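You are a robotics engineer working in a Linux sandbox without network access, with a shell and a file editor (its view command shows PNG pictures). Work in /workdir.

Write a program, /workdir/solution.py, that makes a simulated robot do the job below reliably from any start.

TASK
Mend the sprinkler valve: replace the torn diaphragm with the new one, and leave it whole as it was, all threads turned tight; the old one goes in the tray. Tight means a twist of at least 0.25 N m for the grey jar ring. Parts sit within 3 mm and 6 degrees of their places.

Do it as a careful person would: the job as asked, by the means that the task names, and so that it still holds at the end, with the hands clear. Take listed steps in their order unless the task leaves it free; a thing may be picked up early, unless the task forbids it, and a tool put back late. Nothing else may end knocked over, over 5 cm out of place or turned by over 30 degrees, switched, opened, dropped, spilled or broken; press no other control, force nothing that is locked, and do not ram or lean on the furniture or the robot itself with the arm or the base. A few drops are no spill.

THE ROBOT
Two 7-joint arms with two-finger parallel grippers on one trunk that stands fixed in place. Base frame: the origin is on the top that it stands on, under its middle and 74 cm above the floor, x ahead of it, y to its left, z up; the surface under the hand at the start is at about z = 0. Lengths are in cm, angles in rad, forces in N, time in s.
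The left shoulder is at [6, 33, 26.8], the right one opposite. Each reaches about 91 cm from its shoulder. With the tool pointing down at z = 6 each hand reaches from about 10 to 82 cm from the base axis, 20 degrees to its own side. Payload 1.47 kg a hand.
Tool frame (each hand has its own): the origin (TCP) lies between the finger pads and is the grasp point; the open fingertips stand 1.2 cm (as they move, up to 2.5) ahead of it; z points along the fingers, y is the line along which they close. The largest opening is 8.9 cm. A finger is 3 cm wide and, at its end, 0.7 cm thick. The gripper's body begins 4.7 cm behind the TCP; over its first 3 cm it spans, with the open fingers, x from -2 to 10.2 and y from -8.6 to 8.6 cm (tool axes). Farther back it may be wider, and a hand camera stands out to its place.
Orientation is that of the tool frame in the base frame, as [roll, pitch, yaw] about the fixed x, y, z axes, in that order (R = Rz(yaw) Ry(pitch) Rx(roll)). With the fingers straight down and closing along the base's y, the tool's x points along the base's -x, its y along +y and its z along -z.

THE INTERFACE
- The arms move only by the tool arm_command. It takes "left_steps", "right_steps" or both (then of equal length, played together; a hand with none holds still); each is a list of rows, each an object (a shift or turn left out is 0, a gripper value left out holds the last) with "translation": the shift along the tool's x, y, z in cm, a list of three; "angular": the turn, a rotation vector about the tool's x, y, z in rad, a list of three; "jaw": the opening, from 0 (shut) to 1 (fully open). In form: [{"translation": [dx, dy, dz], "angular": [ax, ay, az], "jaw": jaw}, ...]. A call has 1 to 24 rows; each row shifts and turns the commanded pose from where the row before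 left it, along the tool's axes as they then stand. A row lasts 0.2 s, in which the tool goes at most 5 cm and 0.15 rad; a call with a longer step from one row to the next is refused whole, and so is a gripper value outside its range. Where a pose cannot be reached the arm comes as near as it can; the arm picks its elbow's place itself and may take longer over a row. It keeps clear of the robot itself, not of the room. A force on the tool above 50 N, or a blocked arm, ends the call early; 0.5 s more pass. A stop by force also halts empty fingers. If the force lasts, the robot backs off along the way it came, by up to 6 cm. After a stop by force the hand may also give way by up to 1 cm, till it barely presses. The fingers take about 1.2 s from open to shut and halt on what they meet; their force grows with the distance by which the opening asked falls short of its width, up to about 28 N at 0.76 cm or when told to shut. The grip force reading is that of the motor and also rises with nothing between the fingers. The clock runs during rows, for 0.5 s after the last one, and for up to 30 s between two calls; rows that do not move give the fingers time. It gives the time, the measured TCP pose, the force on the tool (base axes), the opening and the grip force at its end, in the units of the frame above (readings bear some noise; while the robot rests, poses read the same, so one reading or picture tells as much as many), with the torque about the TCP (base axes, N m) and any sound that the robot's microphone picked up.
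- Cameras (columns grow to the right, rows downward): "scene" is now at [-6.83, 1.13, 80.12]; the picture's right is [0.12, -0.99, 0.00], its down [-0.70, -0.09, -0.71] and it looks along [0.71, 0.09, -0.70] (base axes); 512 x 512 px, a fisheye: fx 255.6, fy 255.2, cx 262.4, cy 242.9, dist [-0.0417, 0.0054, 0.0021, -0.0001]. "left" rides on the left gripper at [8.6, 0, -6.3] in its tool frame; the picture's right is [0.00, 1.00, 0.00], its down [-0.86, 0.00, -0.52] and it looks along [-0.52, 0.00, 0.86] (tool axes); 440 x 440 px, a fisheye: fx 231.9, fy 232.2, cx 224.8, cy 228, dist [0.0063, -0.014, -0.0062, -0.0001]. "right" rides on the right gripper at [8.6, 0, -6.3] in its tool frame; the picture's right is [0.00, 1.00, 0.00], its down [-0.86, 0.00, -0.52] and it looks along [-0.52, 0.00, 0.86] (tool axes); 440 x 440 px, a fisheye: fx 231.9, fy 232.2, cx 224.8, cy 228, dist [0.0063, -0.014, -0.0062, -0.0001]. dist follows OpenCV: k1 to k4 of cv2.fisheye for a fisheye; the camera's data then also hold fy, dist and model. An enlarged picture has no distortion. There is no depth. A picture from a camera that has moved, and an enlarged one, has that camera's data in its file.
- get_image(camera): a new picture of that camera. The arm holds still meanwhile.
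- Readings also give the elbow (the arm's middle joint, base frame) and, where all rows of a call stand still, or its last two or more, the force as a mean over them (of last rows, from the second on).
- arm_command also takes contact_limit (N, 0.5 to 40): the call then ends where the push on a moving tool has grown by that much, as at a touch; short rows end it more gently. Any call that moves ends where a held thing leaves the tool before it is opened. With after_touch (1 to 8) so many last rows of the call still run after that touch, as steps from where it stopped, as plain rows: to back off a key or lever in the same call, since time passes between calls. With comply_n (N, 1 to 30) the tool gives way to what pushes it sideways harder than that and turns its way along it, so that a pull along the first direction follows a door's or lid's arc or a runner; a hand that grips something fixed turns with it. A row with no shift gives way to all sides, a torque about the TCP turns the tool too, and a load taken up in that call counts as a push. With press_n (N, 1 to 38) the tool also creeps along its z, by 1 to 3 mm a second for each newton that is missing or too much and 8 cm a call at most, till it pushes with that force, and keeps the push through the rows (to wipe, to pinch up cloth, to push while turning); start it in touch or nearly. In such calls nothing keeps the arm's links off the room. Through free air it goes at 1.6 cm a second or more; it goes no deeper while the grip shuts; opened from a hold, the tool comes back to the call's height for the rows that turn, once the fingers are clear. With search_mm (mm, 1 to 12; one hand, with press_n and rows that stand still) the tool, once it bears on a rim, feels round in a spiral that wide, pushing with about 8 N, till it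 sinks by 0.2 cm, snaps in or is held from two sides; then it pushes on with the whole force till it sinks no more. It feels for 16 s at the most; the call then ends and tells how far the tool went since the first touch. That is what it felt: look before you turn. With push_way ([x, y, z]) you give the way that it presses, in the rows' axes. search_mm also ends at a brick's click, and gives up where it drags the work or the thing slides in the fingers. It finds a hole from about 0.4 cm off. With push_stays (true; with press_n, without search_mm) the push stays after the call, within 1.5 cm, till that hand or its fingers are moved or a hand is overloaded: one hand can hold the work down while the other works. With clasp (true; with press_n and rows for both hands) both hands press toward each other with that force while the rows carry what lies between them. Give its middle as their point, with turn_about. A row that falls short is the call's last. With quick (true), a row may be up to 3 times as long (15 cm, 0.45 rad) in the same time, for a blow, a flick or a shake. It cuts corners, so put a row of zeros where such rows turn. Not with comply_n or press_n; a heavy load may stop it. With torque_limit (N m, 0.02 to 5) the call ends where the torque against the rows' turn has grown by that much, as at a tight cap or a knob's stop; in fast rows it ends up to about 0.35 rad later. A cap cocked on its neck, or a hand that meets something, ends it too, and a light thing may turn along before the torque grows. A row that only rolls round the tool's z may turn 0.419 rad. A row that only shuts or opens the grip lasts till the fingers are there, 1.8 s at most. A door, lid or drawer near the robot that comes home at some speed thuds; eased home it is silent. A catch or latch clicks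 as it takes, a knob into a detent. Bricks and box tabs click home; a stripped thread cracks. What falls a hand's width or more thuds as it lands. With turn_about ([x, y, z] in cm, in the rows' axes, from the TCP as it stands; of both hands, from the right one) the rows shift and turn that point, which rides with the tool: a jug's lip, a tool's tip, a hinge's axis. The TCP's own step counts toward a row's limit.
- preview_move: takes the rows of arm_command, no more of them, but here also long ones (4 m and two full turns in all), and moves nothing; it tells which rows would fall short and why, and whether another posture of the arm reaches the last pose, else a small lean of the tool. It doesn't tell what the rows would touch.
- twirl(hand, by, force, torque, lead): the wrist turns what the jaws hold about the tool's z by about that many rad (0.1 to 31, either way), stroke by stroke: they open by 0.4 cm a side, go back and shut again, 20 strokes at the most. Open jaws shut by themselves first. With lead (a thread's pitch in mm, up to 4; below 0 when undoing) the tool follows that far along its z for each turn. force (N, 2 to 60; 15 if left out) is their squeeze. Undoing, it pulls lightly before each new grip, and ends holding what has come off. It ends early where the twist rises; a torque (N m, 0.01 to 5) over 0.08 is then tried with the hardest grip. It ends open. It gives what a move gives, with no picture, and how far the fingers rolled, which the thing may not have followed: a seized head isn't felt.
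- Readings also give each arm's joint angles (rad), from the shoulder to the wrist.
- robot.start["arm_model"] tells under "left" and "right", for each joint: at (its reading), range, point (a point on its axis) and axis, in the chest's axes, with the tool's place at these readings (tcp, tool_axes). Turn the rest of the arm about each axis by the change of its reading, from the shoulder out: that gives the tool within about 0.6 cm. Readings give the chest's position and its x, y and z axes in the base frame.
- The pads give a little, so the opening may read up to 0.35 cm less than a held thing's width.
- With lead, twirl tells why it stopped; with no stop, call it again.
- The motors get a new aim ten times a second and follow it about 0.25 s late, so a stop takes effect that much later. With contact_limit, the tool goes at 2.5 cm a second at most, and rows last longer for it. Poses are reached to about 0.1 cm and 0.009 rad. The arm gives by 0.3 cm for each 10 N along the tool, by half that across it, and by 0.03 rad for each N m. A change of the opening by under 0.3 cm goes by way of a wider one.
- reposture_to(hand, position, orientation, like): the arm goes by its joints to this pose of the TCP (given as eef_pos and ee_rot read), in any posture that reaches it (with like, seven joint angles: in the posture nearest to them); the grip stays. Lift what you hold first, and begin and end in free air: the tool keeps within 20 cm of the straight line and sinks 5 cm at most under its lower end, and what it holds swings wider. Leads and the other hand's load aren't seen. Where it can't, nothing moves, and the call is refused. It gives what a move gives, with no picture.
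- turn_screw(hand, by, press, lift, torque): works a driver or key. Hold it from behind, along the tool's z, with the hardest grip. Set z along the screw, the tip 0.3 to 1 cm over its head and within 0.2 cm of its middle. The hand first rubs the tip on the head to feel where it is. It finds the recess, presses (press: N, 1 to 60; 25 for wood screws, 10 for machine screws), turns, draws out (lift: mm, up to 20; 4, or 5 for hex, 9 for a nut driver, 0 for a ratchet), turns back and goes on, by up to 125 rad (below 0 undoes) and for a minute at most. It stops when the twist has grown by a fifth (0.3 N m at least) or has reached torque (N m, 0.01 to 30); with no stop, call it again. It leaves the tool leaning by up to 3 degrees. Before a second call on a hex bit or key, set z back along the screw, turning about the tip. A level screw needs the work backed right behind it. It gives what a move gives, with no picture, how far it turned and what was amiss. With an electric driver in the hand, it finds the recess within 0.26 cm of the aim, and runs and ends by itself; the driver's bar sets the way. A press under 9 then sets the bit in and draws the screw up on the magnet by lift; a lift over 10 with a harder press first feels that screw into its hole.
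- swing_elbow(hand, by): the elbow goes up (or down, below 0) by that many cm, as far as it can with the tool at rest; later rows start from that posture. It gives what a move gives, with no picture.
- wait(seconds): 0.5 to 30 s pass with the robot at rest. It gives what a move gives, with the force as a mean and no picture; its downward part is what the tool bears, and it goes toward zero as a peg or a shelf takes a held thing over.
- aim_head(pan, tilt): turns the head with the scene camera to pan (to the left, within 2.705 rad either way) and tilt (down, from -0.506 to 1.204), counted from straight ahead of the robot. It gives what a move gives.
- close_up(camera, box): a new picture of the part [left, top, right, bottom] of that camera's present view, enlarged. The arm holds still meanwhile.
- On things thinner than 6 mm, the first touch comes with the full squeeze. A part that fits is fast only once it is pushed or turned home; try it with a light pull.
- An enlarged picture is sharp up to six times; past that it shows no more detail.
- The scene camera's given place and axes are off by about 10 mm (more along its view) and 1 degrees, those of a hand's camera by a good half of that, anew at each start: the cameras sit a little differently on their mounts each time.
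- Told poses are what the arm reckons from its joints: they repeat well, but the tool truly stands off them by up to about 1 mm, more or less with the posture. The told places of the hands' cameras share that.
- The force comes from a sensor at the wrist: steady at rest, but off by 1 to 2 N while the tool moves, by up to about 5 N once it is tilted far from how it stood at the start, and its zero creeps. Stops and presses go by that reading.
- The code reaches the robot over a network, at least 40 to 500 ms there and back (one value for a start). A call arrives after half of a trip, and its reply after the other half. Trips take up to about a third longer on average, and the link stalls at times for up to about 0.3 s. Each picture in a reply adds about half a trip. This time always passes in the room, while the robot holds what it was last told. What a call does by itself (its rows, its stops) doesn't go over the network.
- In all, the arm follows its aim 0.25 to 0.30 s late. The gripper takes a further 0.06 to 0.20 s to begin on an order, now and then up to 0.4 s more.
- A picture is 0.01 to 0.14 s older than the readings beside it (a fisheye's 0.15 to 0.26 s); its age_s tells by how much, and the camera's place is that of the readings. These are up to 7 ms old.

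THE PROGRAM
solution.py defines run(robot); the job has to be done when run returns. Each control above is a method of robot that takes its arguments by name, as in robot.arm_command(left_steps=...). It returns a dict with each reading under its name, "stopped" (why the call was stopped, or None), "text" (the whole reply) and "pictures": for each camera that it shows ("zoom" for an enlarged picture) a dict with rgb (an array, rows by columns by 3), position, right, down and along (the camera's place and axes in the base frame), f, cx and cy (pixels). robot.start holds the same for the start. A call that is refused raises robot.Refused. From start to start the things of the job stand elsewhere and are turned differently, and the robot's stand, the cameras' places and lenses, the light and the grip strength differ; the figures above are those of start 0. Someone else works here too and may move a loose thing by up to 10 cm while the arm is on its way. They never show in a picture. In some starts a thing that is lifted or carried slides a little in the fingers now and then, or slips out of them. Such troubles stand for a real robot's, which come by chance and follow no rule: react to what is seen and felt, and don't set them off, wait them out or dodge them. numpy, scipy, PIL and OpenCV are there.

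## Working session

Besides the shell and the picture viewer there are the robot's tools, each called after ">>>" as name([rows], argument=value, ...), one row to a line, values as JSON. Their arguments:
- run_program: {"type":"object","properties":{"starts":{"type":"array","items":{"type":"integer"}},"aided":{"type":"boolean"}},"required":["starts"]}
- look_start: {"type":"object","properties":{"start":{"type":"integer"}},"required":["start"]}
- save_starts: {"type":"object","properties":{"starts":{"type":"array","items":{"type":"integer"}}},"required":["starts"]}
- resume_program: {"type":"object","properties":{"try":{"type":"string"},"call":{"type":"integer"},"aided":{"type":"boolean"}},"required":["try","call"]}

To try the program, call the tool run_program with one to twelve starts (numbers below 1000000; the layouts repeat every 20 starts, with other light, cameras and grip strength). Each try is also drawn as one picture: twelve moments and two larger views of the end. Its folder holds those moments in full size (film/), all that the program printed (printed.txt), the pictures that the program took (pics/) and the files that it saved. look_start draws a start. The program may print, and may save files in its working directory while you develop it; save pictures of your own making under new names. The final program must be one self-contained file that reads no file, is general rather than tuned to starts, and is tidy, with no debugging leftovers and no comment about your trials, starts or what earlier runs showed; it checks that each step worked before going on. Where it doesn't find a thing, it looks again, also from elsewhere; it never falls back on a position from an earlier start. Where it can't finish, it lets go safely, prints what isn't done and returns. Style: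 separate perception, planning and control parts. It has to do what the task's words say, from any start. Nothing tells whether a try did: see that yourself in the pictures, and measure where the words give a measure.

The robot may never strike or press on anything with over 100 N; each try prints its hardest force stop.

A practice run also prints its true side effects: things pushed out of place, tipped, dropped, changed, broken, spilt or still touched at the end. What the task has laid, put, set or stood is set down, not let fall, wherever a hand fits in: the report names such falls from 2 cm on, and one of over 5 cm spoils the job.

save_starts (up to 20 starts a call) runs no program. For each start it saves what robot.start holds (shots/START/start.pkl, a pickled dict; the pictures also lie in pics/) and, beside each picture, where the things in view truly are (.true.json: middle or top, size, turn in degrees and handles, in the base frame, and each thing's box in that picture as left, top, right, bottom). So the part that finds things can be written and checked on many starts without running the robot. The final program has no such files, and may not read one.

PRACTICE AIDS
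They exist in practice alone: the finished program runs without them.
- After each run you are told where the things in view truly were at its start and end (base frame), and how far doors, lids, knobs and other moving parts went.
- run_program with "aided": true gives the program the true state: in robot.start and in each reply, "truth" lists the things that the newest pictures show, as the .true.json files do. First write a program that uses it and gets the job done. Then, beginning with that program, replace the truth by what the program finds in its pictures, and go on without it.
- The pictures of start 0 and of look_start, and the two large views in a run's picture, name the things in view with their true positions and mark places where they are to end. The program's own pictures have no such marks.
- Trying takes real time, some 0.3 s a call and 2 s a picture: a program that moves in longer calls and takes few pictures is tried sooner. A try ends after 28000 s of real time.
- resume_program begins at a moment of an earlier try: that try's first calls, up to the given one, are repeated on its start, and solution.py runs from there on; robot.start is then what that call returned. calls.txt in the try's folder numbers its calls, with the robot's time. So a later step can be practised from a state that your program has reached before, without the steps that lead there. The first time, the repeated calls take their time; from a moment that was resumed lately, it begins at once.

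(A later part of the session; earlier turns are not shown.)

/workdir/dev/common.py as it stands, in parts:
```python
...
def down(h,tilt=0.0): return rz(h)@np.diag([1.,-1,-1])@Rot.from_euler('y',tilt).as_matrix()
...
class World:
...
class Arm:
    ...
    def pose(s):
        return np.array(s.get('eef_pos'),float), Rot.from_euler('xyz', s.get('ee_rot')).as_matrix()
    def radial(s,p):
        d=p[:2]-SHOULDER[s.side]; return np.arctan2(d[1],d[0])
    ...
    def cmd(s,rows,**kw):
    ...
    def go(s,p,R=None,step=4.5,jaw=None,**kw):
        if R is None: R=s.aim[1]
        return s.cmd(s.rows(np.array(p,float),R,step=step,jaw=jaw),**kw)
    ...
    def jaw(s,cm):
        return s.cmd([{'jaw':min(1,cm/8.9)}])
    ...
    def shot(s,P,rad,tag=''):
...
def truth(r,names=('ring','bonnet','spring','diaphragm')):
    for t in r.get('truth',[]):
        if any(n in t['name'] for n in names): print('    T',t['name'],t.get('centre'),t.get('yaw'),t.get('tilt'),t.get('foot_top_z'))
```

>>> resume_program(try="014_start0", call=299, aided=true)

```text
start 0: the program ran to its end; ended at 531 s after 48 calls; force stops 1, the hardest at 50 N; side effects: zv ring is still touched; picture: runs/015_start0/film.png
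truly, at the start (base frame, cm): new diaphragm middle [17.5, 2.5, 1.6], turned 87.0 degrees; green valve bonnet middle [27.5, 11.0, 11.1], turned -90.0 degrees; grey jar ring middle [27.5, 11.0, 8.7], turned -90.0 degrees; scrap tray top [33.0, -12.5, 0.4], turned -90.0 degrees; valve leaflet middle [53.7, 2.7, 13.3], turned -91.0 degrees; tray middle [33.0, -12.5, 1.2], turned -90.0 degrees; orange grommet middle [33.0, -25.0, 1.9], turned -90.0 degrees; saddle washer middle [27.5, -25.0, 1.7], turned -90.0 degrees; washer board middle [27.5, -25.0, 0.8], turned -90.0 degrees; saddle washer middle [22.0, -25.0, 1.7], turned -90.0 degrees; saddle bolt middle [33.5, -32.5, 1.5], turned -90.0 degrees
truly, at the end (base frame, cm): new diaphragm middle [27.5, 11.0, 8.7], turned -179.0 degrees; valve spring middle [26.1, -2.9, 1.1], turned -161.0 degrees; green valve bonnet middle [27.4, 11.0, 11.2], turned 159.0 degrees; grey jar ring middle [27.5, 11.0, 9.5], turned -124.0 degrees; torn diaphragm middle [33.2, -12.5, 2.0], turned -169.0 degrees; scrap tray top [33.0, -12.5, 0.4], turned -90.0 degrees; tray middle [33.0, -12.5, 1.2], turned -90.0 degrees; valve leaflet middle [53.7, 2.7, 13.3], turned -91.0 degrees; drilled pipe middle [37.6, -54.0, 2.5], turned -90.0 degrees; pipe rest middle [37.5, -54.0, 1.1], turned -90.0 degrees; saddle bolt middle [33.5, -38.0, 1.5], turned -90.0 degrees; lower saddle half middle [22.5, -34.5, 1.0], turned -90.0 degrees; washer board middle [27.5, -25.0, 0.8], turned -90.0 degrees; orange grommet middle [33.0, -25.0, 1.9], turned -90.0 degrees; saddle bolt middle [33.5, -32.5, 1.5], turned -90.0 degrees; saddle leaflet middle [55.9, -54.0, 13.3], turned -90.0 degrees
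, 10.71] [3.136, 0.005, -0.785] F [0.1, -0.8, 0.2] T [0.05, -0.06, 0.0] gap 5.76 stop stopped in row 2 (left hand): it sank and bears again, or is held from two sides; the commanded pose is now the measured one
    > the left tool went since the first touch: [-0.11, 0.14, -0.77]
    > stops so far: 1, the hardest at 50 N
touch (0.2, 0) 494.9 [27.74, 11.0, 11.78] [-3.14, 0.002, -0.794] F [-0.4, -0.4, 0.8] T [0.08, -0.03, 0.0] gap 5.76 stop stopped in row 7 (left hand): the force on the tool changed by as much as was asked; the commanded pose now lies on the row's line, as far along as th
    > stops so far: 1, the hardest at 50 N
search 504.1 [27.29, 11.2, 10.73] [-3.133, -0.023, -0.78] F [-0.4, -1.1, 0.3] T [0.11, -0.1, 0.02] gap 5.76 stop stopped in row 2 (left hand): it sank and bears again, or is held from two sides; the commanded pose is now the measured one
    > the left tool went since the first touch: [-0.49, 0.25, -1.04]
    > stops so far: 1, the hardest at 50 N
touch (0, -0.2) 507.8 [27.55, 10.86, 11.87] [3.14, -0.003, -0.797] F [-0.2, -0.5, 0.1] T [0.1, -0.03, 0.0] gap 5.76 stop stopped in row 6 (left hand): the force on the tool changed by as much as was asked; the commanded pose now lies on the row's line, as far along as th
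    > stops so far: 1, the hardest at 50 N
search 518.2 [27.24, 11.24, 10.84] [-3.136, -0.024, -0.78] F [-0.3, -0.8, 0.5] T [0.07, -0.04, 0.0] gap 5.76 stop stopped in row 2 (left hand): it sank and bears again, or is held from two sides; the commanded pose is now the measured one
    > the left tool went since the first touch: [-0.33, 0.45, -1.01]
    > stops so far: 1, the hardest at 50 N
touch (0.35, 0) 521.8 [27.89, 11.0, 11.91] [-3.138, 0.0, -0.798] F [-0.2, -0.5, 0.8] T [0.08, -0.04, 0.0] gap 5.76 stop stopped in row 5 (left hand): the force on the tool changed by as much as was asked; the commanded pose now lies on the row's line, as far along as th
    > stops so far: 1, the hardest at 50 N
search 531.2 [27.22, 11.25, 10.86] [-3.129, -0.03, -0.792] F [-0.1, -1.3, 0.9] T [0.09, -0.07, -0.02] gap 5.76 stop stopped in row 2 (left hand): it sank and bears again, or is held from two sides; the commanded pose is now the measured one
    > the left tool went since the first touch: [-0.68, 0.27, -1.04]
    > stops so far: 1, the hardest at 50 N
    T valve spring [26.1, -2.9, 1.1] -161.0 0 [0.0, 2.2]
    T green valve bonnet [27.4, 11.0, 11.2] 159.0 0 [8.3, 14.0]
    T grey jar ring [27.5, 11.0, 9.5] -124.0 0 [8.5, 10.5]
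```

```bash
cd /workdir; cut -c1-330 runs/015_start0/printed.txt
```

```text
hard (0, 0) 444.8 [27.51, 11.02, 11.36] [-3.142, 0.002, -0.8] F [-0.8, 0.5, 0.5] T [0.07, 0.0, -0.01] gap 5.76 stop stopped in row 12 (left hand): the force on the tool changed by as much as was asked; the commanded pose now lies on the row's line, as far along as t
    > stops so far: 1, the hardest at 50 N
hard (0.2, 0) 449.4 [27.72, 10.96, 11.65] [-3.137, 0.005, -0.791] F [-0.8, 0.6, 1.5] T [0.04, 0.03, -0.01] gap 5.76 stop stopped in row 11 (left hand): the force on the tool changed by as much as was asked; the commanded pose now lies on the row's line, as far along as t
    > stops so far: 1, the hardest at 50 N
hard (0, -0.2) 453.6 [27.59, 10.8, 11.64] [-3.141, -0.002, -0.799] F [-0.7, 0.6, 1.4] T [0.07, -0.02, 0.0] gap 5.76 stop stopped in row 10 (left hand): the force on the tool changed by as much as was asked; the commanded pose now lies on the row's line, as far along as t
    > stops so far: 1, the hardest at 50 N
hard (0.35, 0) 457.9 [27.86, 10.97, 11.7] [-3.142, -0.004, -0.791] F [-0.7, 0.4, 1.2] T [0.05, 0.0, -0.01] gap 5.76 stop stopped in row 10 (left hand): the force on the tool changed by as much as was asked; the commanded pose now lies on the row's line, as far along as t
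    > stops so far: 1, the hardest at 50 N
    T valve spring [26.1, -2.9, 1.1] -161.0 0 [0.0, 2.2]
    T green valve bonnet [27.5, 11.0, 11.2] 128.0 0 [8.3, 14.0]
    T grey jar ring [28.0, 10.9, 10.5] -124.0 1 [9.5, 11.6]
touch (0, 0) 462.1 [27.53, 11.02, 11.47] [-3.142, -0.004, -0.799] F [-0.3, -0.3, -0.3] T [0.06, -0.05, -0.01] gap 5.76 stop stopped in row 9 (left hand): the force on the tool changed by as much as was asked; the commanded pose now lies on the row's line, as far along as th
    > stops so far: 1, the hardest at 50 N
comply 464.8 [27.41, 11.1, 10.63] [3.14, 0.007, -0.801] F [-0.4, -1.9, 5.2] T [0.0, -0.09, 0.02] gap 5.76 stop 
    > stops so far: 1, the hardest at 50 N
touch (0.2, 0) 468.6 [27.57, 11.19, 11.51] [3.133, 0.007, -0.792] F [-0.8, -0.4, 0.4] T [0.05, -0.07, 0.0] gap 5.76 stop stopped in row 7 (left hand): the force on the tool changed by as much as was asked; the commanded pose now lies on the row's line, as far along as th
    > stops so far: 1, the hardest at 50 N
comply 471.3 [27.37, 11.13, 10.73] [3.135, 0.016, -0.794] F [-1.5, 3.4, 9.9] T [0.18, -0.04, -0.02] gap 5.76 stop 
    > stops so far: 1, the hardest at 50 N
touch (0, -0.2) 475.3 [27.55, 10.82, 11.79] [3.135, 0.005, -0.803] F [-0.1, -0.6, 0.7] T [0.11, -0.03, -0.01] gap 5.76 stop stopped in row 4 (left hand): the force on the tool changed by as much as was asked; the commanded pose now lies on the row's line, as far along as th
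    > stops so far: 1, the hardest at 50 N
comply 477.9 [27.6, 10.8, 11.75] [3.142, 0.01, -0.792] F [-1.1, 0.9, 8.4] T [0.24, 0.01, -0.01] gap 5.76 stop 
    > stops so far: 1, the hardest at 50 N
touch (0.35, 0) 481.0 [27.74, 11.13, 11.78] [-3.141, -0.002, -0.803] F [-0.3, -0.3, 0.4] T [0.06, -0.03, 0.0] gap 5.76 stop stopped in row 4 (left hand): the force on the tool changed by as much as was asked; the commanded pose now lies on the row's line, as far along as th
    > stops so far: 1, the hardest at 50 N
comply 483.6 [27.51, 11.17, 11.45] [3.133, 0.012, -0.805] F [-1.4, -0.7, 5.7] T [0.04, 0.1, 0.0] gap 5.76 stop 
    > stops so far: 1, the hardest at 50 N
    T valve spring [26.1, -2.9, 1.1] -161.0 0 [0.0, 2.2]
    T green valve bonnet [27.5, 11.0, 11.2] 128.0 1 [8.3, 14.1]
    T grey jar ring [27.6, 11.0, 10.2] -125.0 0 [9.2, 11.2]
touch (0, 0) 488.2 [27.43, 11.02, 11.48] [-3.142, 0.007, -0.795] F [-0.1, -0.3, 0.0] T [0.08, 0.0, 0.0] gap 5.76 stop stopped in row 7 (left hand): the force on the tool changed by as much as was asked; the commanded pose now lies on the row's line, as far along as th
    > stops so far: 1, the hardest at 50 N
search 491.0 [27.35, 11.16, 10.71] [3.136, 0.005, -0.785] F [0.1, -0.8, 0.2] T [0.05, -0.06, 0.0] gap 5.76 stop stopped in row 2 (left hand): it sank and bears again, or is held from two sides; the commanded pose is now the measured one
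    > the left tool went since the first touch: [-0.11, 0.14, -0.77]
    > stops so far: 1, the hardest at 50 N
touch (0.2, 0) 494.9 [27.74, 11.0, 11.78] [-3.14, 0.002, -0.794] F [-0.4, -0.4, 0.8] T [0.08, -0.03, 0.0] gap 5.76 stop stopped in row 7 (left hand): the force on the tool changed by as much as was asked; the commanded pose now lies on the row's line, as far along as th
    > stops so far: 1, the hardest at 50 N
search 504.1 [27.29, 11.2, 10.73] [-3.133, -0.023, -0.78] F [-0.4, -1.1, 0.3] T [0.11, -0.1, 0.02] gap 5.76 stop stopped in row 2 (left hand): it sank and bears again, or is held from two sides; the commanded pose is now the measured one
    > the left tool went since the first touch: [-0.49, 0.25, -1.04]
    > stops so far: 1, the hardest at 50 N
touch (0, -0.2) 507.8 [27.55, 10.86, 11.87] [3.14, -0.003, -0.797] F [-0.2, -0.5, 0.1] T [0.1, -0.03, 0.0] gap 5.76 stop stopped in row 6 (left hand): the force on the tool changed by as much as was asked; the commanded pose now lies on the row's line, as far along as th
    > stops so far: 1, the hardest at 50 N
search 518.2 [27.24, 11.24, 10.84] [-3.136, -0.024, -0.78] F [-0.3, -0.8, 0.5] T [0.07, -0.04, 0.0] gap 5.76 stop stopped in row 2 (left hand): it sank and bears again, or is held from two sides; the commanded pose is now the measured one
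    > the left tool went since the first touch: [-0.33, 0.45, -1.01]
    > stops so far: 1, the hardest at 50 N
touch (0.35, 0) 521.8 [27.89, 11.0, 11.91] [-3.138, 0.0, -0.798] F [-0.2, -0.5, 0.8] T [0.08, -0.04, 0.0] gap 5.76 stop stopped in row 5 (left hand): the force on the tool changed by as much as was asked; the commanded pose now lies on the row's line, as far along as th
    > stops so far: 1, the hardest at 50 N
search 531.2 [27.22, 11.25, 10.86] [-3.129, -0.03, -0.792] F [-0.1, -1.3, 0.9] T [0.09, -0.07, -0.02] gap 5.76 stop stopped in row 2 (left hand): it sank and bears again, or is held from two sides; the commanded pose is now the measured one
    > the left tool went since the first touch: [-0.68, 0.27, -1.04]
    > stops so far: 1, the hardest at 50 N
    T valve spring [26.1, -2.9, 1.1] -161.0 0 [0.0, 2.2]
    T green valve bonnet [27.4, 11.0, 11.2] 159.0 0 [8.3, 14.0]
    T grey jar ring [27.5, 11.0, 9.5] -124.0 0 [8.5, 10.5]
```

```bash
cd /workdir; tail -1 runs/015_start0/calls.txt; cat dev/common.py > solution.py; cat >> solution.py <<'E'
def b2(r,tag):
    print(tag,r['time_s'],r['left_eef_pos'],r['left_ee_rot'],'F',r['left_force'],'T',r['left_wrist_torque'],'gap',r['left_finger_gap'],'stop',(r['stopped'] or '')[28:90])
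    known=('stopped in','time_s','left_','right_','chest','head','left joints','right joints','stops so far')
    for l in r['text'].split('\n'):
        if not l.startswith(known): print('    >',l[:250])
def run(robot):
    w=World(robot); L=Arm(w,'left')
    V=np.array([27.52,10.99,0]); h=L.radial(V); R0=down(h)
    def look(tag):
        r=L.shot(V+[0,0,10],4.5,tag); truth(r,('ring','bonnet'))
    L.jaw(7.2); z=10.9
    for k in range(9):
        L.go(V+[0,0,z],down(h+1.5)); b2(L.jaw(0),'grip')
        r=L.cmd([{'angular':[0,0,0.3],'translation':[0,0,0.3*0.25/6.283]}]*10,torque_limit=0.1); b2(r,'turn'); look('t'); z=L.aim[0][2]
        if r['stopped']: break
        L.jaw(7.2)
    for k in range(14):
        r=L.cmd([{'angular':[0,0,0.06]},{},{},{}]); b2(r,'tight')
    look('e')
E
```

```text
347 531.3 s close_up
```

>>> resume_program(try="015_start0", call=347, aided=true)

```text
start 0: the program ran to its end; ended at 644 s after 51 calls; force stops 1, the hardest at 50 N; side effects: zv ring is still touched; picture: runs/016_start0/film.png
truly, at the start (base frame, cm): new diaphragm middle [17.5, 2.5, 1.6], turned 87.0 degrees; green valve bonnet middle [27.5, 11.0, 11.1], turned -90.0 degrees; grey jar ring middle [27.5, 11.0, 8.7], turned -90.0 degrees; scrap tray top [33.0, -12.5, 0.4], turned -90.0 degrees; valve leaflet middle [53.7, 2.7, 13.3], turned -91.0 degrees; tray middle [33.0, -12.5, 1.2], turned -90.0 degrees; orange grommet middle [33.0, -25.0, 1.9], turned -90.0 degrees; saddle washer middle [27.5, -25.0, 1.7], turned -90.0 degrees; washer board middle [27.5, -25.0, 0.8], turned -90.0 degrees; saddle washer middle [22.0, -25.0, 1.7], turned -90.0 degrees; saddle bolt middle [33.5, -32.5, 1.5], turned -90.0 degrees
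truly, at the end (base frame, cm): valve spring middle [26.1, -2.9, 1.1], turned -161.0 degrees; green valve bonnet middle [27.4, 11.0, 11.1], turned 146.0 degrees; grey jar ring middle [27.5, 11.0, 8.7], turned -161.0 degrees; torn diaphragm middle [33.2, -12.5, 2.0], turned -169.0 degrees; scrap tray top [33.0, -12.5, 0.4], turned -90.0 degrees; tray middle [33.0, -12.5, 1.2], turned -90.0 degrees; valve leaflet middle [53.7, 2.7, 13.3], turned -91.0 degrees; drilled pipe middle [37.6, -54.0, 2.5], turned -90.0 degrees; pipe rest middle [37.5, -54.0, 1.1], turned -90.0 degrees; saddle bolt middle [33.5, -38.0, 1.5], turned -90.0 degrees; lower saddle half middle [22.5, -34.5, 1.0], turned -90.0 degrees; washer board middle [27.5, -25.0, 0.8], turned -90.0 degrees; orange grommet middle [33.0, -25.0, 1.9], turned -90.0 degrees; saddle bolt middle [33.5, -32.5, 1.5], turned -90.0 degrees; saddle leaflet middle [55.9, -54.0, 13.3], turned -90.0 degrees; saddle outlet middle [22.5, -73.0, 2.2], turned -90.0 degrees
] gap 5.8 stop 
turn 612.9 [27.48, 10.99, 10.32] [-3.136, -0.002, -2.304] F [-0.8, -0.7, 0.3] T [0.01, -0.22, 0.0] gap 5.8 stop 
    T valve spring [26.1, -2.9, 1.1] -161.0 0 [0.0, 2.2]
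    T green valve bonnet [27.4, 11.0, 11.2] 150.0 0 [8.3, 14.0]
    T grey jar ring [27.5, 11.0, 8.8] -79.0 0 [7.7, 9.8]
grip 621.4 [27.52, 11.02, 10.36] [-3.14, 0.002, 0.693] F [-1.1, 0.2, 1.9] T [0.06, -0.13, 0.0] gap 5.8 stop 
turn 622.9 [27.53, 11.01, 10.32] [-3.14, 0.002, -0.257] F [0.4, -0.6, 0.4] T [0.16, 0.02, -0.21] gap 5.8 stop : the torque grew by the amount asked; the commanded pose is n
    T valve spring [26.1, -2.9, 1.1] -161.0 0 [0.0, 2.2]
    T green valve bonnet [27.4, 11.0, 11.1] 150.0 0 [8.3, 14.0]
    T grey jar ring [27.5, 11.0, 8.7] -134.0 0 [7.7, 9.7]
tight 624.6 [27.53, 11.01, 10.32] [-3.14, 0.002, -0.304] F [0.1, -0.5, 0.2] T [0.05, -0.01, 0.1] gap 5.8 stop 
tight 626.0 [27.53, 11.01, 10.31] [-3.14, 0.0, -0.365] F [0.0, -0.7, 0.4] T [0.11, 0.0, 0.14] gap 5.8 stop 
tight 627.5 [27.52, 11.01, 10.31] [-3.14, 0.0, -0.424] F [0.0, -0.4, 0.4] T [0.06, -0.02, 0.14] gap 5.8 stop 
tight 629.0 [27.52, 11.01, 10.31] [-3.14, 0.0, -0.485] F [-0.1, -0.5, 0.4] T [0.05, -0.03, 0.18] gap 5.8 stop 
tight 630.4 [27.52, 11.01, 10.31] [-3.14, 0.0, -0.543] F [-0.3, -0.6, 0.5] T [0.03, -0.03, 0.15] gap 5.8 stop 
tight 631.9 [27.52, 11.01, 10.3] [-3.14, 0.0, -0.599] F [-0.2, -1.0, 0.2] T [0.12, -0.03, 0.37] gap 5.8 stop 
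tight 633.3 [27.52, 11.01, 10.3] [-3.14, 0.0, -0.653] F [-0.2, -0.5, 1.4] T [-0.22, 0.35, 0.3] gap 5.8 stop 
tight 634.8 [27.52, 11.01, 10.3] [-3.142, 0.0, -0.705] F [-0.1, -0.9, 0.4] T [0.13, -0.05, 0.81] gap 5.84 stop 
tight 636.3 [27.51, 11.01, 10.3] [-3.142, 0.0, -0.771] F [-0.2, -0.9, 0.4] T [-0.05, 0.11, 0.57] gap 5.84 stop 
tight 637.7 [27.51, 11.02, 10.3] [3.141, -0.001, -0.834] F [-0.1, -0.4, 0.8] T [-0.17, 0.2, 0.39] gap 5.84 stop 
tight 639.2 [27.51, 11.03, 10.3] [3.14, -0.002, -0.895] F [-0.6, -0.3, 1.5] T [0.04, 0.08, 0.26] gap 5.84 stop 
tight 640.7 [27.52, 11.01, 10.3] [3.14, -0.002, -0.962] F [0.0, -0.8, 0.5] T [0.21, -0.08, 0.35] gap 5.8 stop 
tight 642.1 [27.52, 11.01, 10.31] [3.14, -0.004, -1.009] F [-0.4, -1.5, 0.5] T [0.14, -0.13, 0.43] gap 5.76 stop 
tight 643.6 [27.53, 11.0, 10.31] [3.14, 0.0, -1.058] F [-1.3, -0.6, 1.1] T [0.02, 0.07, 0.98] gap 5.76 stop 
    T valve spring [26.1, -2.9, 1.1] -161.0 0 [0.0, 2.2]
    T green valve bonnet [27.4, 11.0, 11.1] 146.0 0 [8.3, 14.0]
    T grey jar ring [27.5, 11.0, 8.7] -161.0 0 [7.7, 9.7]
```

```bash
cd /workdir; cut -c1-200 runs/016_start0/printed.txt | grep -v "spring\|bonnet" | head -30
```

```text
grip 552.3 [27.51, 11.0, 10.93] [3.141, 0.002, 0.702] F [-0.2, -0.5, 0.4] T [0.1, -0.04, -0.01] gap 5.76 stop 
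turn 555.0 [27.5, 10.98, 10.8] [-3.14, 0.002, -2.297] F [-0.4, -0.2, 0.2] T [0.07, -0.03, 0.01] gap 5.76 stop 
    T grey jar ring [27.5, 11.0, 9.3] 60.0 0 [8.3, 10.3]
grip 563.5 [27.52, 10.99, 10.84] [3.142, 0.0, 0.705] F [-0.6, -0.5, 0.4] T [0.09, -0.08, 0.0] gap 5.84 stop 
turn 566.5 [27.49, 11.02, 10.72] [-3.142, -0.001, -2.3] F [0.2, -0.4, 0.3] T [0.1, 0.0, 0.01] gap 5.84 stop 
    T grey jar ring [27.5, 11.0, 9.2] -112.0 0 [8.2, 10.2]
grip 575.0 [27.48, 10.99, 10.75] [-3.138, 0.004, 0.702] F [-0.1, -0.3, 0.4] T [0.08, -0.01, -0.03] gap 5.84 stop 
turn 577.7 [27.52, 11.04, 10.65] [-3.136, 0.002, -2.301] F [-0.1, -0.4, 0.3] T [0.01, -0.23, -0.01] gap 5.84 stop 
    T grey jar ring [27.5, 11.0, 9.1] 76.0 0 [8.1, 10.1]
grip 586.2 [27.5, 11.0, 10.67] [-3.141, 0.004, 0.7] F [-0.3, -0.7, 0.8] T [0.14, -0.03, 0.0] gap 5.8 stop 
turn 588.9 [27.52, 11.0, 10.55] [3.141, 0.002, -2.299] F [-0.1, -0.6, 0.4] T [0.08, -0.02, 0.03] gap 5.8 stop 
    T grey jar ring [27.5, 11.0, 9.0] -96.0 0 [8.0, 10.0]
grip 597.4 [27.54, 11.01, 10.56] [-3.138, 0.004, 0.698] F [-0.3, -0.4, 0.5] T [0.08, -0.03, 0.0] gap 5.84 stop 
turn 601.3 [27.48, 10.97, 10.43] [-3.138, 0.002, -2.299] F [-0.6, 0.4, 0.7] T [-0.11, -0.1, 0.01] gap 5.84 stop 
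    T grey jar ring [27.5, 11.0, 8.9] 93.0 0 [7.9, 9.9]
grip 609.8 [27.55, 11.02, 10.45] [-3.138, 0.002, 0.695] F [-3.1, 3.0, 5.4] T [0.02, -0.17, -0.04] gap 5.8 stop 
turn 612.9 [27.48, 10.99, 10.32] [-3.136, -0.002, -2.304] F [-0.8, -0.7, 0.3] T [0.01, -0.22, 0.0] gap 5.8 stop 
    T grey jar ring [27.5, 11.0, 8.8] -79.0 0 [7.7, 9.8]
grip 621.4 [27.52, 11.02, 10.36] [-3.14, 0.002, 0.693] F [-1.1, 0.2, 1.9] T [0.06, -0.13, 0.0] gap 5.8 stop 
turn 622.9 [27.53, 11.01, 10.32] [-3.14, 0.002, -0.257] F [0.4, -0.6, 0.4] T [0.16, 0.02, -0.21] gap 5.8 stop : the torque grew by the amount asked; the commanded pose is n
    T grey jar ring [27.5, 11.0, 8.7] -134.0 0 [7.7, 9.7]
tight 624.6 [27.53, 11.01, 10.32] [-3.14, 0.002, -0.304] F [0.1, -0.5, 0.2] T [0.05, -0.01, 0.1] gap 5.8 stop 
tight 626.0 [27.53, 11.01, 10.31] [-3.14, 0.0, -0.365] F [0.0, -0.7, 0.4] T [0.11, 0.0, 0.14] gap 5.8 stop 
tight 627.5 [27.52, 11.01, 10.31] [-3.14, 0.0, -0.424] F [0.0, -0.4, 0.4] T [0.06, -0.02, 0.14] gap 5.8 stop 
tight 629.0 [27.52, 11.01, 10.31] [-3.14, 0.0, -0.485] F [-0.1, -0.5, 0.4] T [0.05, -0.03, 0.18] gap 5.8 stop 
tight 630.4 [27.52, 11.01, 10.31] [-3.14, 0.0, -0.543] F [-0.3, -0.6, 0.5] T [0.03, -0.03, 0.15] gap 5.8 stop 
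tight 631.9 [27.52, 11.01, 10.3] [-3.14, 0.0, -0.599] F [-0.2, -1.0, 0.2] T [0.12, -0.03, 0.37] gap 5.8 stop 
tight 633.3 [27.52, 11.01, 10.3] [-3.14, 0.0, -0.653] F [-0.2, -0.5, 1.4] T [-0.22, 0.35, 0.3] gap 5.8 stop 
tight 634.8 [27.52, 11.01, 10.3] [-3.142, 0.0, -0.705] F [-0.1, -0.9, 0.4] T [0.13, -0.05, 0.81] gap 5.84 stop 
tight 636.3 [27.51, 11.01, 10.3] [-3.142, 0.0, -0.771] F [-0.2, -0.9, 0.4] T [-0.05, 0.11, 0.57] gap 5.84 stop 
```

```bash
cd /workdir; sed -n '372,386p' runs/016_start0/calls.txt; cat dev/common.py > solution.py; cat >> solution.py <<'E'
def b2(r,tag):
    print(tag,r['time_s'],r['left_eef_pos'],r['left_ee_rot'][2],'F',r['left_force'],'T',r['left_wrist_torque'],'gap',r['left_finger_gap'],'stop',(r['stopped'] or '')[28:90])
    known=('stopped in','time_s','left_','right_','chest','head','left joints','right joints','stops so far')
    for l in r['text'].split('\n'):
        if not l.startswith(known): print('    >',l[:250])
def run(robot):
    w=World(robot); L=Arm(w,'left')
    V=np.array([27.52,10.99,0]); h=L.radial(V); R0=down(h)
    def look(tag):
        r=L.shot(V+[0,0,10],4.5,tag); truth(r,('jar ring',))
    L.jaw(7.2); L.go(V+[0,0,10.3],down(h+1.5)); b2(L.jaw(0),'grip'); look('t')
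    r=L.cmd([{'angular':[0,0,0.06]}]*24,torque_limit=0.1); b2(r,'turn'); look('t'); print(r.keys())
    for lim in (0.2,0.3,0.35,0.4,0.5):
        L.cmd([{'angular':[0,0,-0.02]}]); b2(w.last,'relax')
        r=L.cmd([{'angular':[0,0,0.03]}]*24,torque_limit=lim); b2(r,f'lim {lim}'); look('t')
        print([robot.wait(seconds=0.5)['left_wrist_torque'][2] for i in range(5)])
    L.jaw(7.2); L.go(V+[0,0,10.3],down(h-1.5)); b2(L.jaw(0),'grip'); look('t')
    for k in range(16):
        r=L.cmd([{'angular':[0,0,-0.04]},{},{}]); print(r['left_ee_rot'][2],r['left_wrist_torque'][2],end='; ')
        if k%4==3: look('u')
E
```

```text
372 601.3 s arm_command
373 601.4 s close_up
374 602.7 s arm_command
375 607.8 s arm_command
376 609.8 s arm_command
377 612.9 s arm_command
378 613.0 s close_up
379 614.3 s arm_command
380 619.4 s arm_command
381 621.4 s arm_command
382 622.9 s arm_command
383 623.0 s close_up
384 624.6 s arm_command
385 626.0 s arm_command
386 627.5 s arm_command
```

>>> resume_program(try="016_start0", call=378, aided=true)

```text
start 0: the program ran to its end; ended at 698 s after 71 calls; force stops 0; side effects: zv ring is still touched; picture: runs/017_start0/film.png
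truly, at the start (base frame, cm): new diaphragm middle [17.5, 2.5, 1.6], turned 87.0 degrees; green valve bonnet middle [27.5, 11.0, 11.1], turned -90.0 degrees; grey jar ring middle [27.5, 11.0, 8.7], turned -90.0 degrees; scrap tray top [33.0, -12.5, 0.4], turned -90.0 degrees; valve leaflet middle [53.7, 2.7, 13.3], turned -91.0 degrees; tray middle [33.0, -12.5, 1.2], turned -90.0 degrees; orange grommet middle [33.0, -25.0, 1.9], turned -90.0 degrees; saddle washer middle [27.5, -25.0, 1.7], turned -90.0 degrees; washer board middle [27.5, -25.0, 0.8], turned -90.0 degrees; saddle washer middle [22.0, -25.0, 1.7], turned -90.0 degrees; saddle bolt middle [33.5, -32.5, 1.5], turned -90.0 degrees
truly, at the end (base frame, cm): valve spring middle [26.1, -2.9, 1.1], turned -161.0 degrees; green valve bonnet middle [27.4, 11.0, 11.2], turned 156.0 degrees; grey jar ring middle [27.5, 11.0, 8.7], turned -117.0 degrees; torn diaphragm middle [33.2, -12.5, 2.0], turned -169.0 degrees; scrap tray top [33.0, -12.5, 0.4], turned -90.0 degrees; tray middle [33.0, -12.5, 1.2], turned -90.0 degrees; valve leaflet middle [53.7, 2.7, 13.3], turned -91.0 degrees; drilled pipe middle [37.6, -54.0, 2.5], turned -90.0 degrees; pipe rest middle [37.5, -54.0, 1.1], turned -90.0 degrees; saddle bolt middle [33.5, -38.0, 1.5], turned -90.0 degrees; lower saddle half middle [22.5, -34.5, 1.0], turned -90.0 degrees; washer board middle [27.5, -25.0, 0.8], turned -90.0 degrees; orange grommet middle [33.0, -25.0, 1.9], turned -90.0 degrees; saddle bolt middle [33.5, -32.5, 1.5], turned -90.0 degrees; saddle leaflet middle [55.9, -54.0, 13.3], turned -90.0 degrees; saddle outlet middle [22.5, -73.0, 2.2], turned -90.0 degrees
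s allow a turn about the tool's z of", 'chest position', 'chest axes', 'head pan, tilt', 'stops so far', 'stopped in row 16 (left hand)', 'truth', 'pictures'])
relax 627.5 [27.51, 10.98, 10.35] -0.152 F [-0.1, 0.2, 0.2] T [0.15, -0.08, -0.13] gap 5.8 stop 
lim 0.2 629.5 [27.51, 10.98, 10.34] -0.239 F [0.0, -0.1, 0.5] T [0.1, -0.04, -0.12] gap 5.8 stop : the torque grew by the amount asked; the commanded pose is n
    T grey jar ring [27.5, 11.0, 8.7] -133.0 0 [7.7, 9.7]
[-0.01, -0.03, 0.01, 0.02, 0.06]
relax 636.0 [27.5, 10.98, 10.34] -0.221 F [-0.7, -0.4, 0.4] T [0.1, -0.06, -0.18] gap 5.8 stop 
lim 0.3 638.8 [27.5, 10.98, 10.34] -0.365 F [0.2, -0.5, 0.6] T [0.1, 0.01, -0.17] gap 5.8 stop : the torque grew by the amount asked; the commanded pose is n
    T grey jar ring [27.5, 11.0, 8.7] -140.0 0 [7.7, 9.7]
[-0.12, -0.01, 0.03, 0.03, 0.07]
relax 645.3 [27.49, 10.98, 10.34] -0.346 F [0.0, -0.4, 0.3] T [0.1, 0.01, -0.18] gap 5.8 stop 
lim 0.35 647.8 [27.49, 10.98, 10.34] -0.454 F [0.4, -0.4, 0.4] T [0.08, 0.04, -0.15] gap 5.8 stop : the torque grew by the amount asked; the commanded pose is n
    T grey jar ring [27.5, 11.0, 8.7] -146.0 0 [7.7, 9.7]
[-0.12, -0.05, 0.02, 0.06, 0.07]
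relax 654.3 [27.48, 10.99, 10.33] -0.435 F [-0.2, -0.4, 0.4] T [0.11, 0.01, -0.24] gap 5.8 stop 
lim 0.4 656.3 [27.48, 10.99, 10.33] -0.513 F [0.4, -0.4, 0.4] T [0.08, 0.06, -0.08] gap 5.8 stop : the torque grew by the amount asked; the commanded pose is n
    T grey jar ring [27.5, 11.0, 8.7] -150.0 0 [7.7, 9.7]
[-0.05, -0.03, 0.04, 0.05, 0.1]
relax 662.8 [27.47, 10.99, 10.33] -0.498 F [0.6, 0.0, 0.3] T [0.14, 0.01, -0.25] gap 5.8 stop 
lim 0.5 664.5 [27.47, 11.0, 10.33] -0.579 F [0.1, -0.4, 0.5] T [0.16, -0.07, 0.06] gap 5.8 stop : the torque grew by the amount asked; the commanded pose is n
    T grey jar ring [27.5, 11.0, 8.7] -154.0 0 [7.7, 9.7]
[0.04, -0.09, -0.04, -0.1, 0.0]
grip 676.8 [27.5, 10.99, 10.34] -2.292 F [-0.5, -0.2, 0.4] T [-0.29, -0.46, -0.07] gap 5.84 stop 
    T grey jar ring [27.5, 11.0, 8.7] -154.0 0 [7.7, 9.7]
-2.258 -0.21; -2.217 -0.15; -2.18 -0.26; -2.136 -0.12;     T grey jar ring [27.5, 11.0, 8.7] -145.0 0 [7.7, 9.7]
-2.098 -0.19; -2.054 -0.13; -2.016 -0.16; -1.976 -0.17;     T grey jar ring [27.5, 11.0, 8.7] -136.0 0 [7.7, 9.7]
-1.939 -0.12; -1.894 -0.13; -1.857 -0.08; -1.812 -0.05;     T grey jar ring [27.5, 11.0, 8.7] -126.0 0 [7.7, 9.7]
-1.778 -0.02; -1.733 -0.06; -1.697 -0.04; -1.655 0.0;     T grey jar ring [27.5, 11.0, 8.7] -117.0 0 [7.7, 9.7]
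```

```bash
cd /workdir; cut -c1-500 runs/017_start0/printed.txt | head -32
```

```text
grip 622.5 [27.52, 11.0, 10.39] 0.7 F [-0.5, 0.0, 1.2] T [0.01, -0.12, 0.01] gap 5.8 stop 
    T grey jar ring [27.5, 11.0, 8.8] -79.0 0 [7.8, 9.8]
turn 626.5 [27.51, 10.98, 10.35] -0.173 F [0.0, -0.8, 0.3] T [0.12, -0.01, -0.14] gap 5.8 stop ): the torque grew by the amount asked; the commanded pose is 
    T grey jar ring [27.5, 11.0, 8.7] -129.0 0 [7.7, 9.7]
dict_keys(['stopped', 'text', 'time_s', 'left_eef_pos', 'left_ee_rot', 'left_force', 'left_wrist_torque', 'left_finger_gap', 'left_gripper_force', 'left_joint angles', 'left_elbow', 'right_eef_pos', 'right_ee_rot', 'right_force', 'right_wrist_torque', 'right_finger_gap', 'right_gripper_force', 'right_joint angles', 'right_elbow', "left joints allow a turn about the tool's z of", 'chest position', 'chest axes', 'head pan, tilt', 'stops so far', 'stopped in row 16 (left hand)', 'truth', 'pictures'
relax 627.5 [27.51, 10.98, 10.35] -0.152 F [-0.1, 0.2, 0.2] T [0.15, -0.08, -0.13] gap 5.8 stop 
lim 0.2 629.5 [27.51, 10.98, 10.34] -0.239 F [0.0, -0.1, 0.5] T [0.1, -0.04, -0.12] gap 5.8 stop : the torque grew by the amount asked; the commanded pose is n
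    T grey jar ring [27.5, 11.0, 8.7] -133.0 0 [7.7, 9.7]
[-0.01, -0.03, 0.01, 0.02, 0.06]
relax 636.0 [27.5, 10.98, 10.34] -0.221 F [-0.7, -0.4, 0.4] T [0.1, -0.06, -0.18] gap 5.8 stop 
lim 0.3 638.8 [27.5, 10.98, 10.34] -0.365 F [0.2, -0.5, 0.6] T [0.1, 0.01, -0.17] gap 5.8 stop : the torque grew by the amount asked; the commanded pose is n
    T grey jar ring [27.5, 11.0, 8.7] -140.0 0 [7.7, 9.7]
[-0.12, -0.01, 0.03, 0.03, 0.07]
relax 645.3 [27.49, 10.98, 10.34] -0.346 F [0.0, -0.4, 0.3] T [0.1, 0.01, -0.18] gap 5.8 stop 
lim 0.35 647.8 [27.49, 10.98, 10.34] -0.454 F [0.4, -0.4, 0.4] T [0.08, 0.04, -0.15] gap 5.8 stop : the torque grew by the amount asked; the commanded pose is n
    T grey jar ring [27.5, 11.0, 8.7] -146.0 0 [7.7, 9.7]
[-0.12, -0.05, 0.02, 0.06, 0.07]
relax 654.3 [27.48, 10.99, 10.33] -0.435 F [-0.2, -0.4, 0.4] T [0.11, 0.01, -0.24] gap 5.8 stop 
lim 0.4 656.3 [27.48, 10.99, 10.33] -0.513 F [0.4, -0.4, 0.4] T [0.08, 0.06, -0.08] gap 5.8 stop : the torque grew by the amount asked; the commanded pose is n
    T grey jar ring [27.5, 11.0, 8.7] -150.0 0 [7.7, 9.7]
[-0.05, -0.03, 0.04, 0.05, 0.1]
relax 662.8 [27.47, 10.99, 10.33] -0.498 F [0.6, 0.0, 0.3] T [0.14, 0.01, -0.25] gap 5.8 stop 
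lim 0.5 664.5 [27.47, 11.0, 10.33] -0.579 F [0.1, -0.4, 0.5] T [0.16, -0.07, 0.06] gap 5.8 stop : the torque grew by the amount asked; the commanded pose is n
    T grey jar ring [27.5, 11.0, 8.7] -154.0 0 [7.7, 9.7]
[0.04, -0.09, -0.04, -0.1, 0.0]
grip 676.8 [27.5, 10.99, 10.34] -2.292 F [-0.5, -0.2, 0.4] T [-0.29, -0.46, -0.07] gap 5.84 stop 
    T grey jar ring [27.5, 11.0, 8.7] -154.0 0 [7.7, 9.7]
-2.258 -0.21; -2.217 -0.15; -2.18 -0.26; -2.136 -0.12;     T grey jar ring [27.5, 11.0, 8.7] -145.0 0 [7.7, 9.7]
-2.098 -0.19; -2.054 -0.13; -2.016 -0.16; -1.976 -0.17;     T grey jar ring [27.5, 11.0, 8.7] -136.0 0 [7.7, 9.7]
-1.939 -0.12; -1.894 -0.13; -1.857 -0.08; -1.812 -0.05;     T grey jar ring [27.5, 11.0, 8.7] -126.0 0 [7.7, 9.7]
-1.778 -0.02; -1.733 -0.06; -1.697 -0.04; -1.655 0.0;     T grey jar ring [27.5, 11.0, 8.7] -117.0 0 [7.7, 9.7]
```

```bash
cd /workdir; cat dev/common.py > solution.py; cat >> solution.py <<'E'
def b2(r,tag):
    print(tag,r['time_s'],r['left_eef_pos'],r['left_ee_rot'][2],'F',r['left_force'],'T',r['left_wrist_torque'],'gap',r['left_finger_gap'],'stop',(r['stopped'] or '')[28:60])
    known=('stopped in','time_s','left_','right_','chest','head','left joints','right joints','stops so far')
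    for l in r['text'].split('\n'):
        if not l.startswith(known): print('    >',l[:250])
def run(robot):
    w=World(robot); L=Arm(w,'left')
    V=np.array([27.52,10.99,0]); h=L.radial(V); R0=down(h)
    def look(tag):
        r=L.shot(V+[0,0,10],4.5,tag); print('   ring',[t['yaw'] for t in r['truth'] if 'jar ring' in t['name']])
    L.jaw(7.2); L.go(V+[0,0,10.3],down(h+1.5))
    for tq in (0.3,0.45):
        r=w.last=robot.twirl(hand='left',by=3,force=30,torque=tq,lead=2.5); L.aim=L.pose(); b2(r,'twirl'); print(r['stopped']); look('t')
    for lim in (0.2,0.3,0.4,0.5,0.6,0.8,1.0):
        L.jaw(7.2); L.go(V+[0,0,10.3],down(h+1.5)); L.jaw(0); L.cmd([{}]*3); t0=w.last['left_wrist_torque'][2]
        r=L.cmd([{'angular':[0,0,0.03]}]*24,torque_limit=lim); b2(r,f'lim {lim} t0 {t0}'); look('t')
    L.jaw(7.2); L.go(V+[0,0,10.3],down(h-1.5)); L.jaw(0)
    for k in range(24):
        r=L.cmd([{'angular':[0,0,-0.06]}]); print(r['left_wrist_torque'][2],end='; ')
        if k%4==3: look('u')
E
```

```text
(no output)
```

>>> resume_program(try="016_start0", call=378, aided=true)

```text
start 0: the program ran to its end; ended at 732 s after 82 calls; force stops 0; side effects: zv ring is still touched; picture: runs/018_start0/film.png
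truly, at the start (base frame, cm): new diaphragm middle [17.5, 2.5, 1.6], turned 87.0 degrees; green valve bonnet middle [27.5, 11.0, 11.1], turned -90.0 degrees; grey jar ring middle [27.5, 11.0, 8.7], turned -90.0 degrees; scrap tray top [33.0, -12.5, 0.4], turned -90.0 degrees; valve leaflet middle [53.7, 2.7, 13.3], turned -91.0 degrees; tray middle [33.0, -12.5, 1.2], turned -90.0 degrees; orange grommet middle [33.0, -25.0, 1.9], turned -90.0 degrees; saddle washer middle [27.5, -25.0, 1.7], turned -90.0 degrees; washer board middle [27.5, -25.0, 0.8], turned -90.0 degrees; saddle washer middle [22.0, -25.0, 1.7], turned -90.0 degrees; saddle bolt middle [33.5, -32.5, 1.5], turned -90.0 degrees
truly, at the end (base frame, cm): valve spring middle [26.1, -2.9, 1.1], turned -161.0 degrees; green valve bonnet middle [27.4, 11.0, 11.2], turned 154.0 degrees; grey jar ring middle [27.5, 11.0, 8.7], turned -83.0 degrees; torn diaphragm middle [33.2, -12.5, 2.0], turned -169.0 degrees; scrap tray top [33.0, -12.5, 0.4], turned -90.0 degrees; tray middle [33.0, -12.5, 1.2], turned -90.0 degrees; valve leaflet middle [53.7, 2.7, 13.3], turned -91.0 degrees; drilled pipe middle [37.6, -54.0, 2.5], turned -90.0 degrees; pipe rest middle [37.5, -54.0, 1.1], turned -90.0 degrees; saddle bolt middle [33.5, -38.0, 1.5], turned -90.0 degrees; lower saddle half middle [22.5, -34.5, 1.0], turned -90.0 degrees; washer board middle [27.5, -25.0, 0.8], turned -90.0 degrees; orange grommet middle [33.0, -25.0, 1.9], turned -90.0 degrees; saddle bolt middle [33.5, -32.5, 1.5], turned -90.0 degrees; saddle leaflet middle [55.9, -54.0, 13.3], turned -90.0 degrees; saddle outlet middle [22.5, -73.0, 2.2], turned -90.0 degrees
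twirl 635.8 [27.5, 10.97, 10.31] -0.586 F [-0.1, -0.5, 0.2] T [0.09, -0.03, 0.0] gap 7.28 stop to the torque asked for
    > fingers rolled: 1.082
    > strokes: 3
    > stopped: the twist at the wrist rose to the torque asked for
the twist at the wrist rose to the torque asked for
   ring [-158.0]
twirl 648.3 [27.52, 10.97, 10.32] -0.601 F [0.1, -0.6, 0.1] T [0.1, 0.01, 0.0] gap 7.16 stop to the torque asked for
    > fingers rolled: 0.0
    > strokes: 2
    > stopped: the twist at the wrist rose to the torque asked for
the twist at the wrist rose to the torque asked for
   ring [-160.0]
lim 0.2 t0 0.04 656.0 [27.5, 11.01, 10.27] 0.686 F [1.3, 0.6, 1.9] T [0.46, 0.32, -0.47] gap 5.84 stop : the torque grew by the amount 
   ring [-160.0]
lim 0.3 t0 -0.13 663.6 [27.53, 10.99, 10.25] 0.698 F [0.0, 1.1, 0.8] T [-0.04, -0.17, -0.32] gap 5.84 stop : the torque grew by the amount 
   ring [-160.0]
lim 0.4 t0 0.07 670.3 [27.54, 11.04, 10.32] 0.698 F [1.3, -0.7, 0.3] T [-0.02, -0.15, -0.65] gap 5.84 stop : the torque grew by the amount 
   ring [-160.0]
lim 0.5 t0 0.05 677.5 [27.52, 10.99, 10.29] 0.695 F [0.6, 1.8, 1.7] T [0.19, -0.11, -0.46] gap 5.84 stop : the torque grew by the amount 
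   ring [-160.0]
lim 0.6 t0 -0.09 684.3 [27.54, 11.01, 10.28] 0.682 F [0.5, 1.0, 0.2] T [-0.38, -0.35, -0.41] gap 5.84 stop : the torque grew by the amount 
   ring [-160.0]
lim 0.8 t0 0.02 693.0 [27.62, 11.07, 10.27] 0.53 F [4.4, 1.3, 0.2] T [0.01, 0.03, -0.71] gap 5.76 stop : the torque grew by the amount 
   ring [-160.0]
lim 1.0 t0 -0.09 702.3 [27.58, 11.04, 10.29] 0.503 F [0.6, 0.2, 0.9] T [0.03, 0.1, -0.2] gap 5.76 stop : the torque grew by the amount 
   ring [-161.0]
-0.34; -0.88; -0.51; -0.4;    ring [-152.0]
-0.31; -0.26; -0.23; -0.18;    ring [-138.0]
-0.2; -0.12; -0.15; -0.11;    ring [-124.0]
-0.07; -0.04; -0.05; -0.02;    ring [-111.0]
0.0; -0.04; -0.04; -0.05;    ring [-97.0]
-0.06; -0.05; -0.04; -0.04;    ring [-83.0]
```

```bash
cd /workdir; cut -c1-500 runs/018_start0/printed.txt | head -12
```

```text
twirl 635.8 [27.5, 10.97, 10.31] -0.586 F [-0.1, -0.5, 0.2] T [0.09, -0.03, 0.0] gap 7.28 stop to the torque asked for
    > fingers rolled: 1.082
    > strokes: 3
    > stopped: the twist at the wrist rose to the torque asked for
the twist at the wrist rose to the torque asked for
   ring [-158.0]
twirl 648.3 [27.52, 10.97, 10.32] -0.601 F [0.1, -0.6, 0.1] T [0.1, 0.01, 0.0] gap 7.16 stop to the torque asked for
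    > fingers rolled: 0.0
    > strokes: 2
    > stopped: the twist at the wrist rose to the torque asked for
the twist at the wrist rose to the torque asked for
   ring [-160.0]
```

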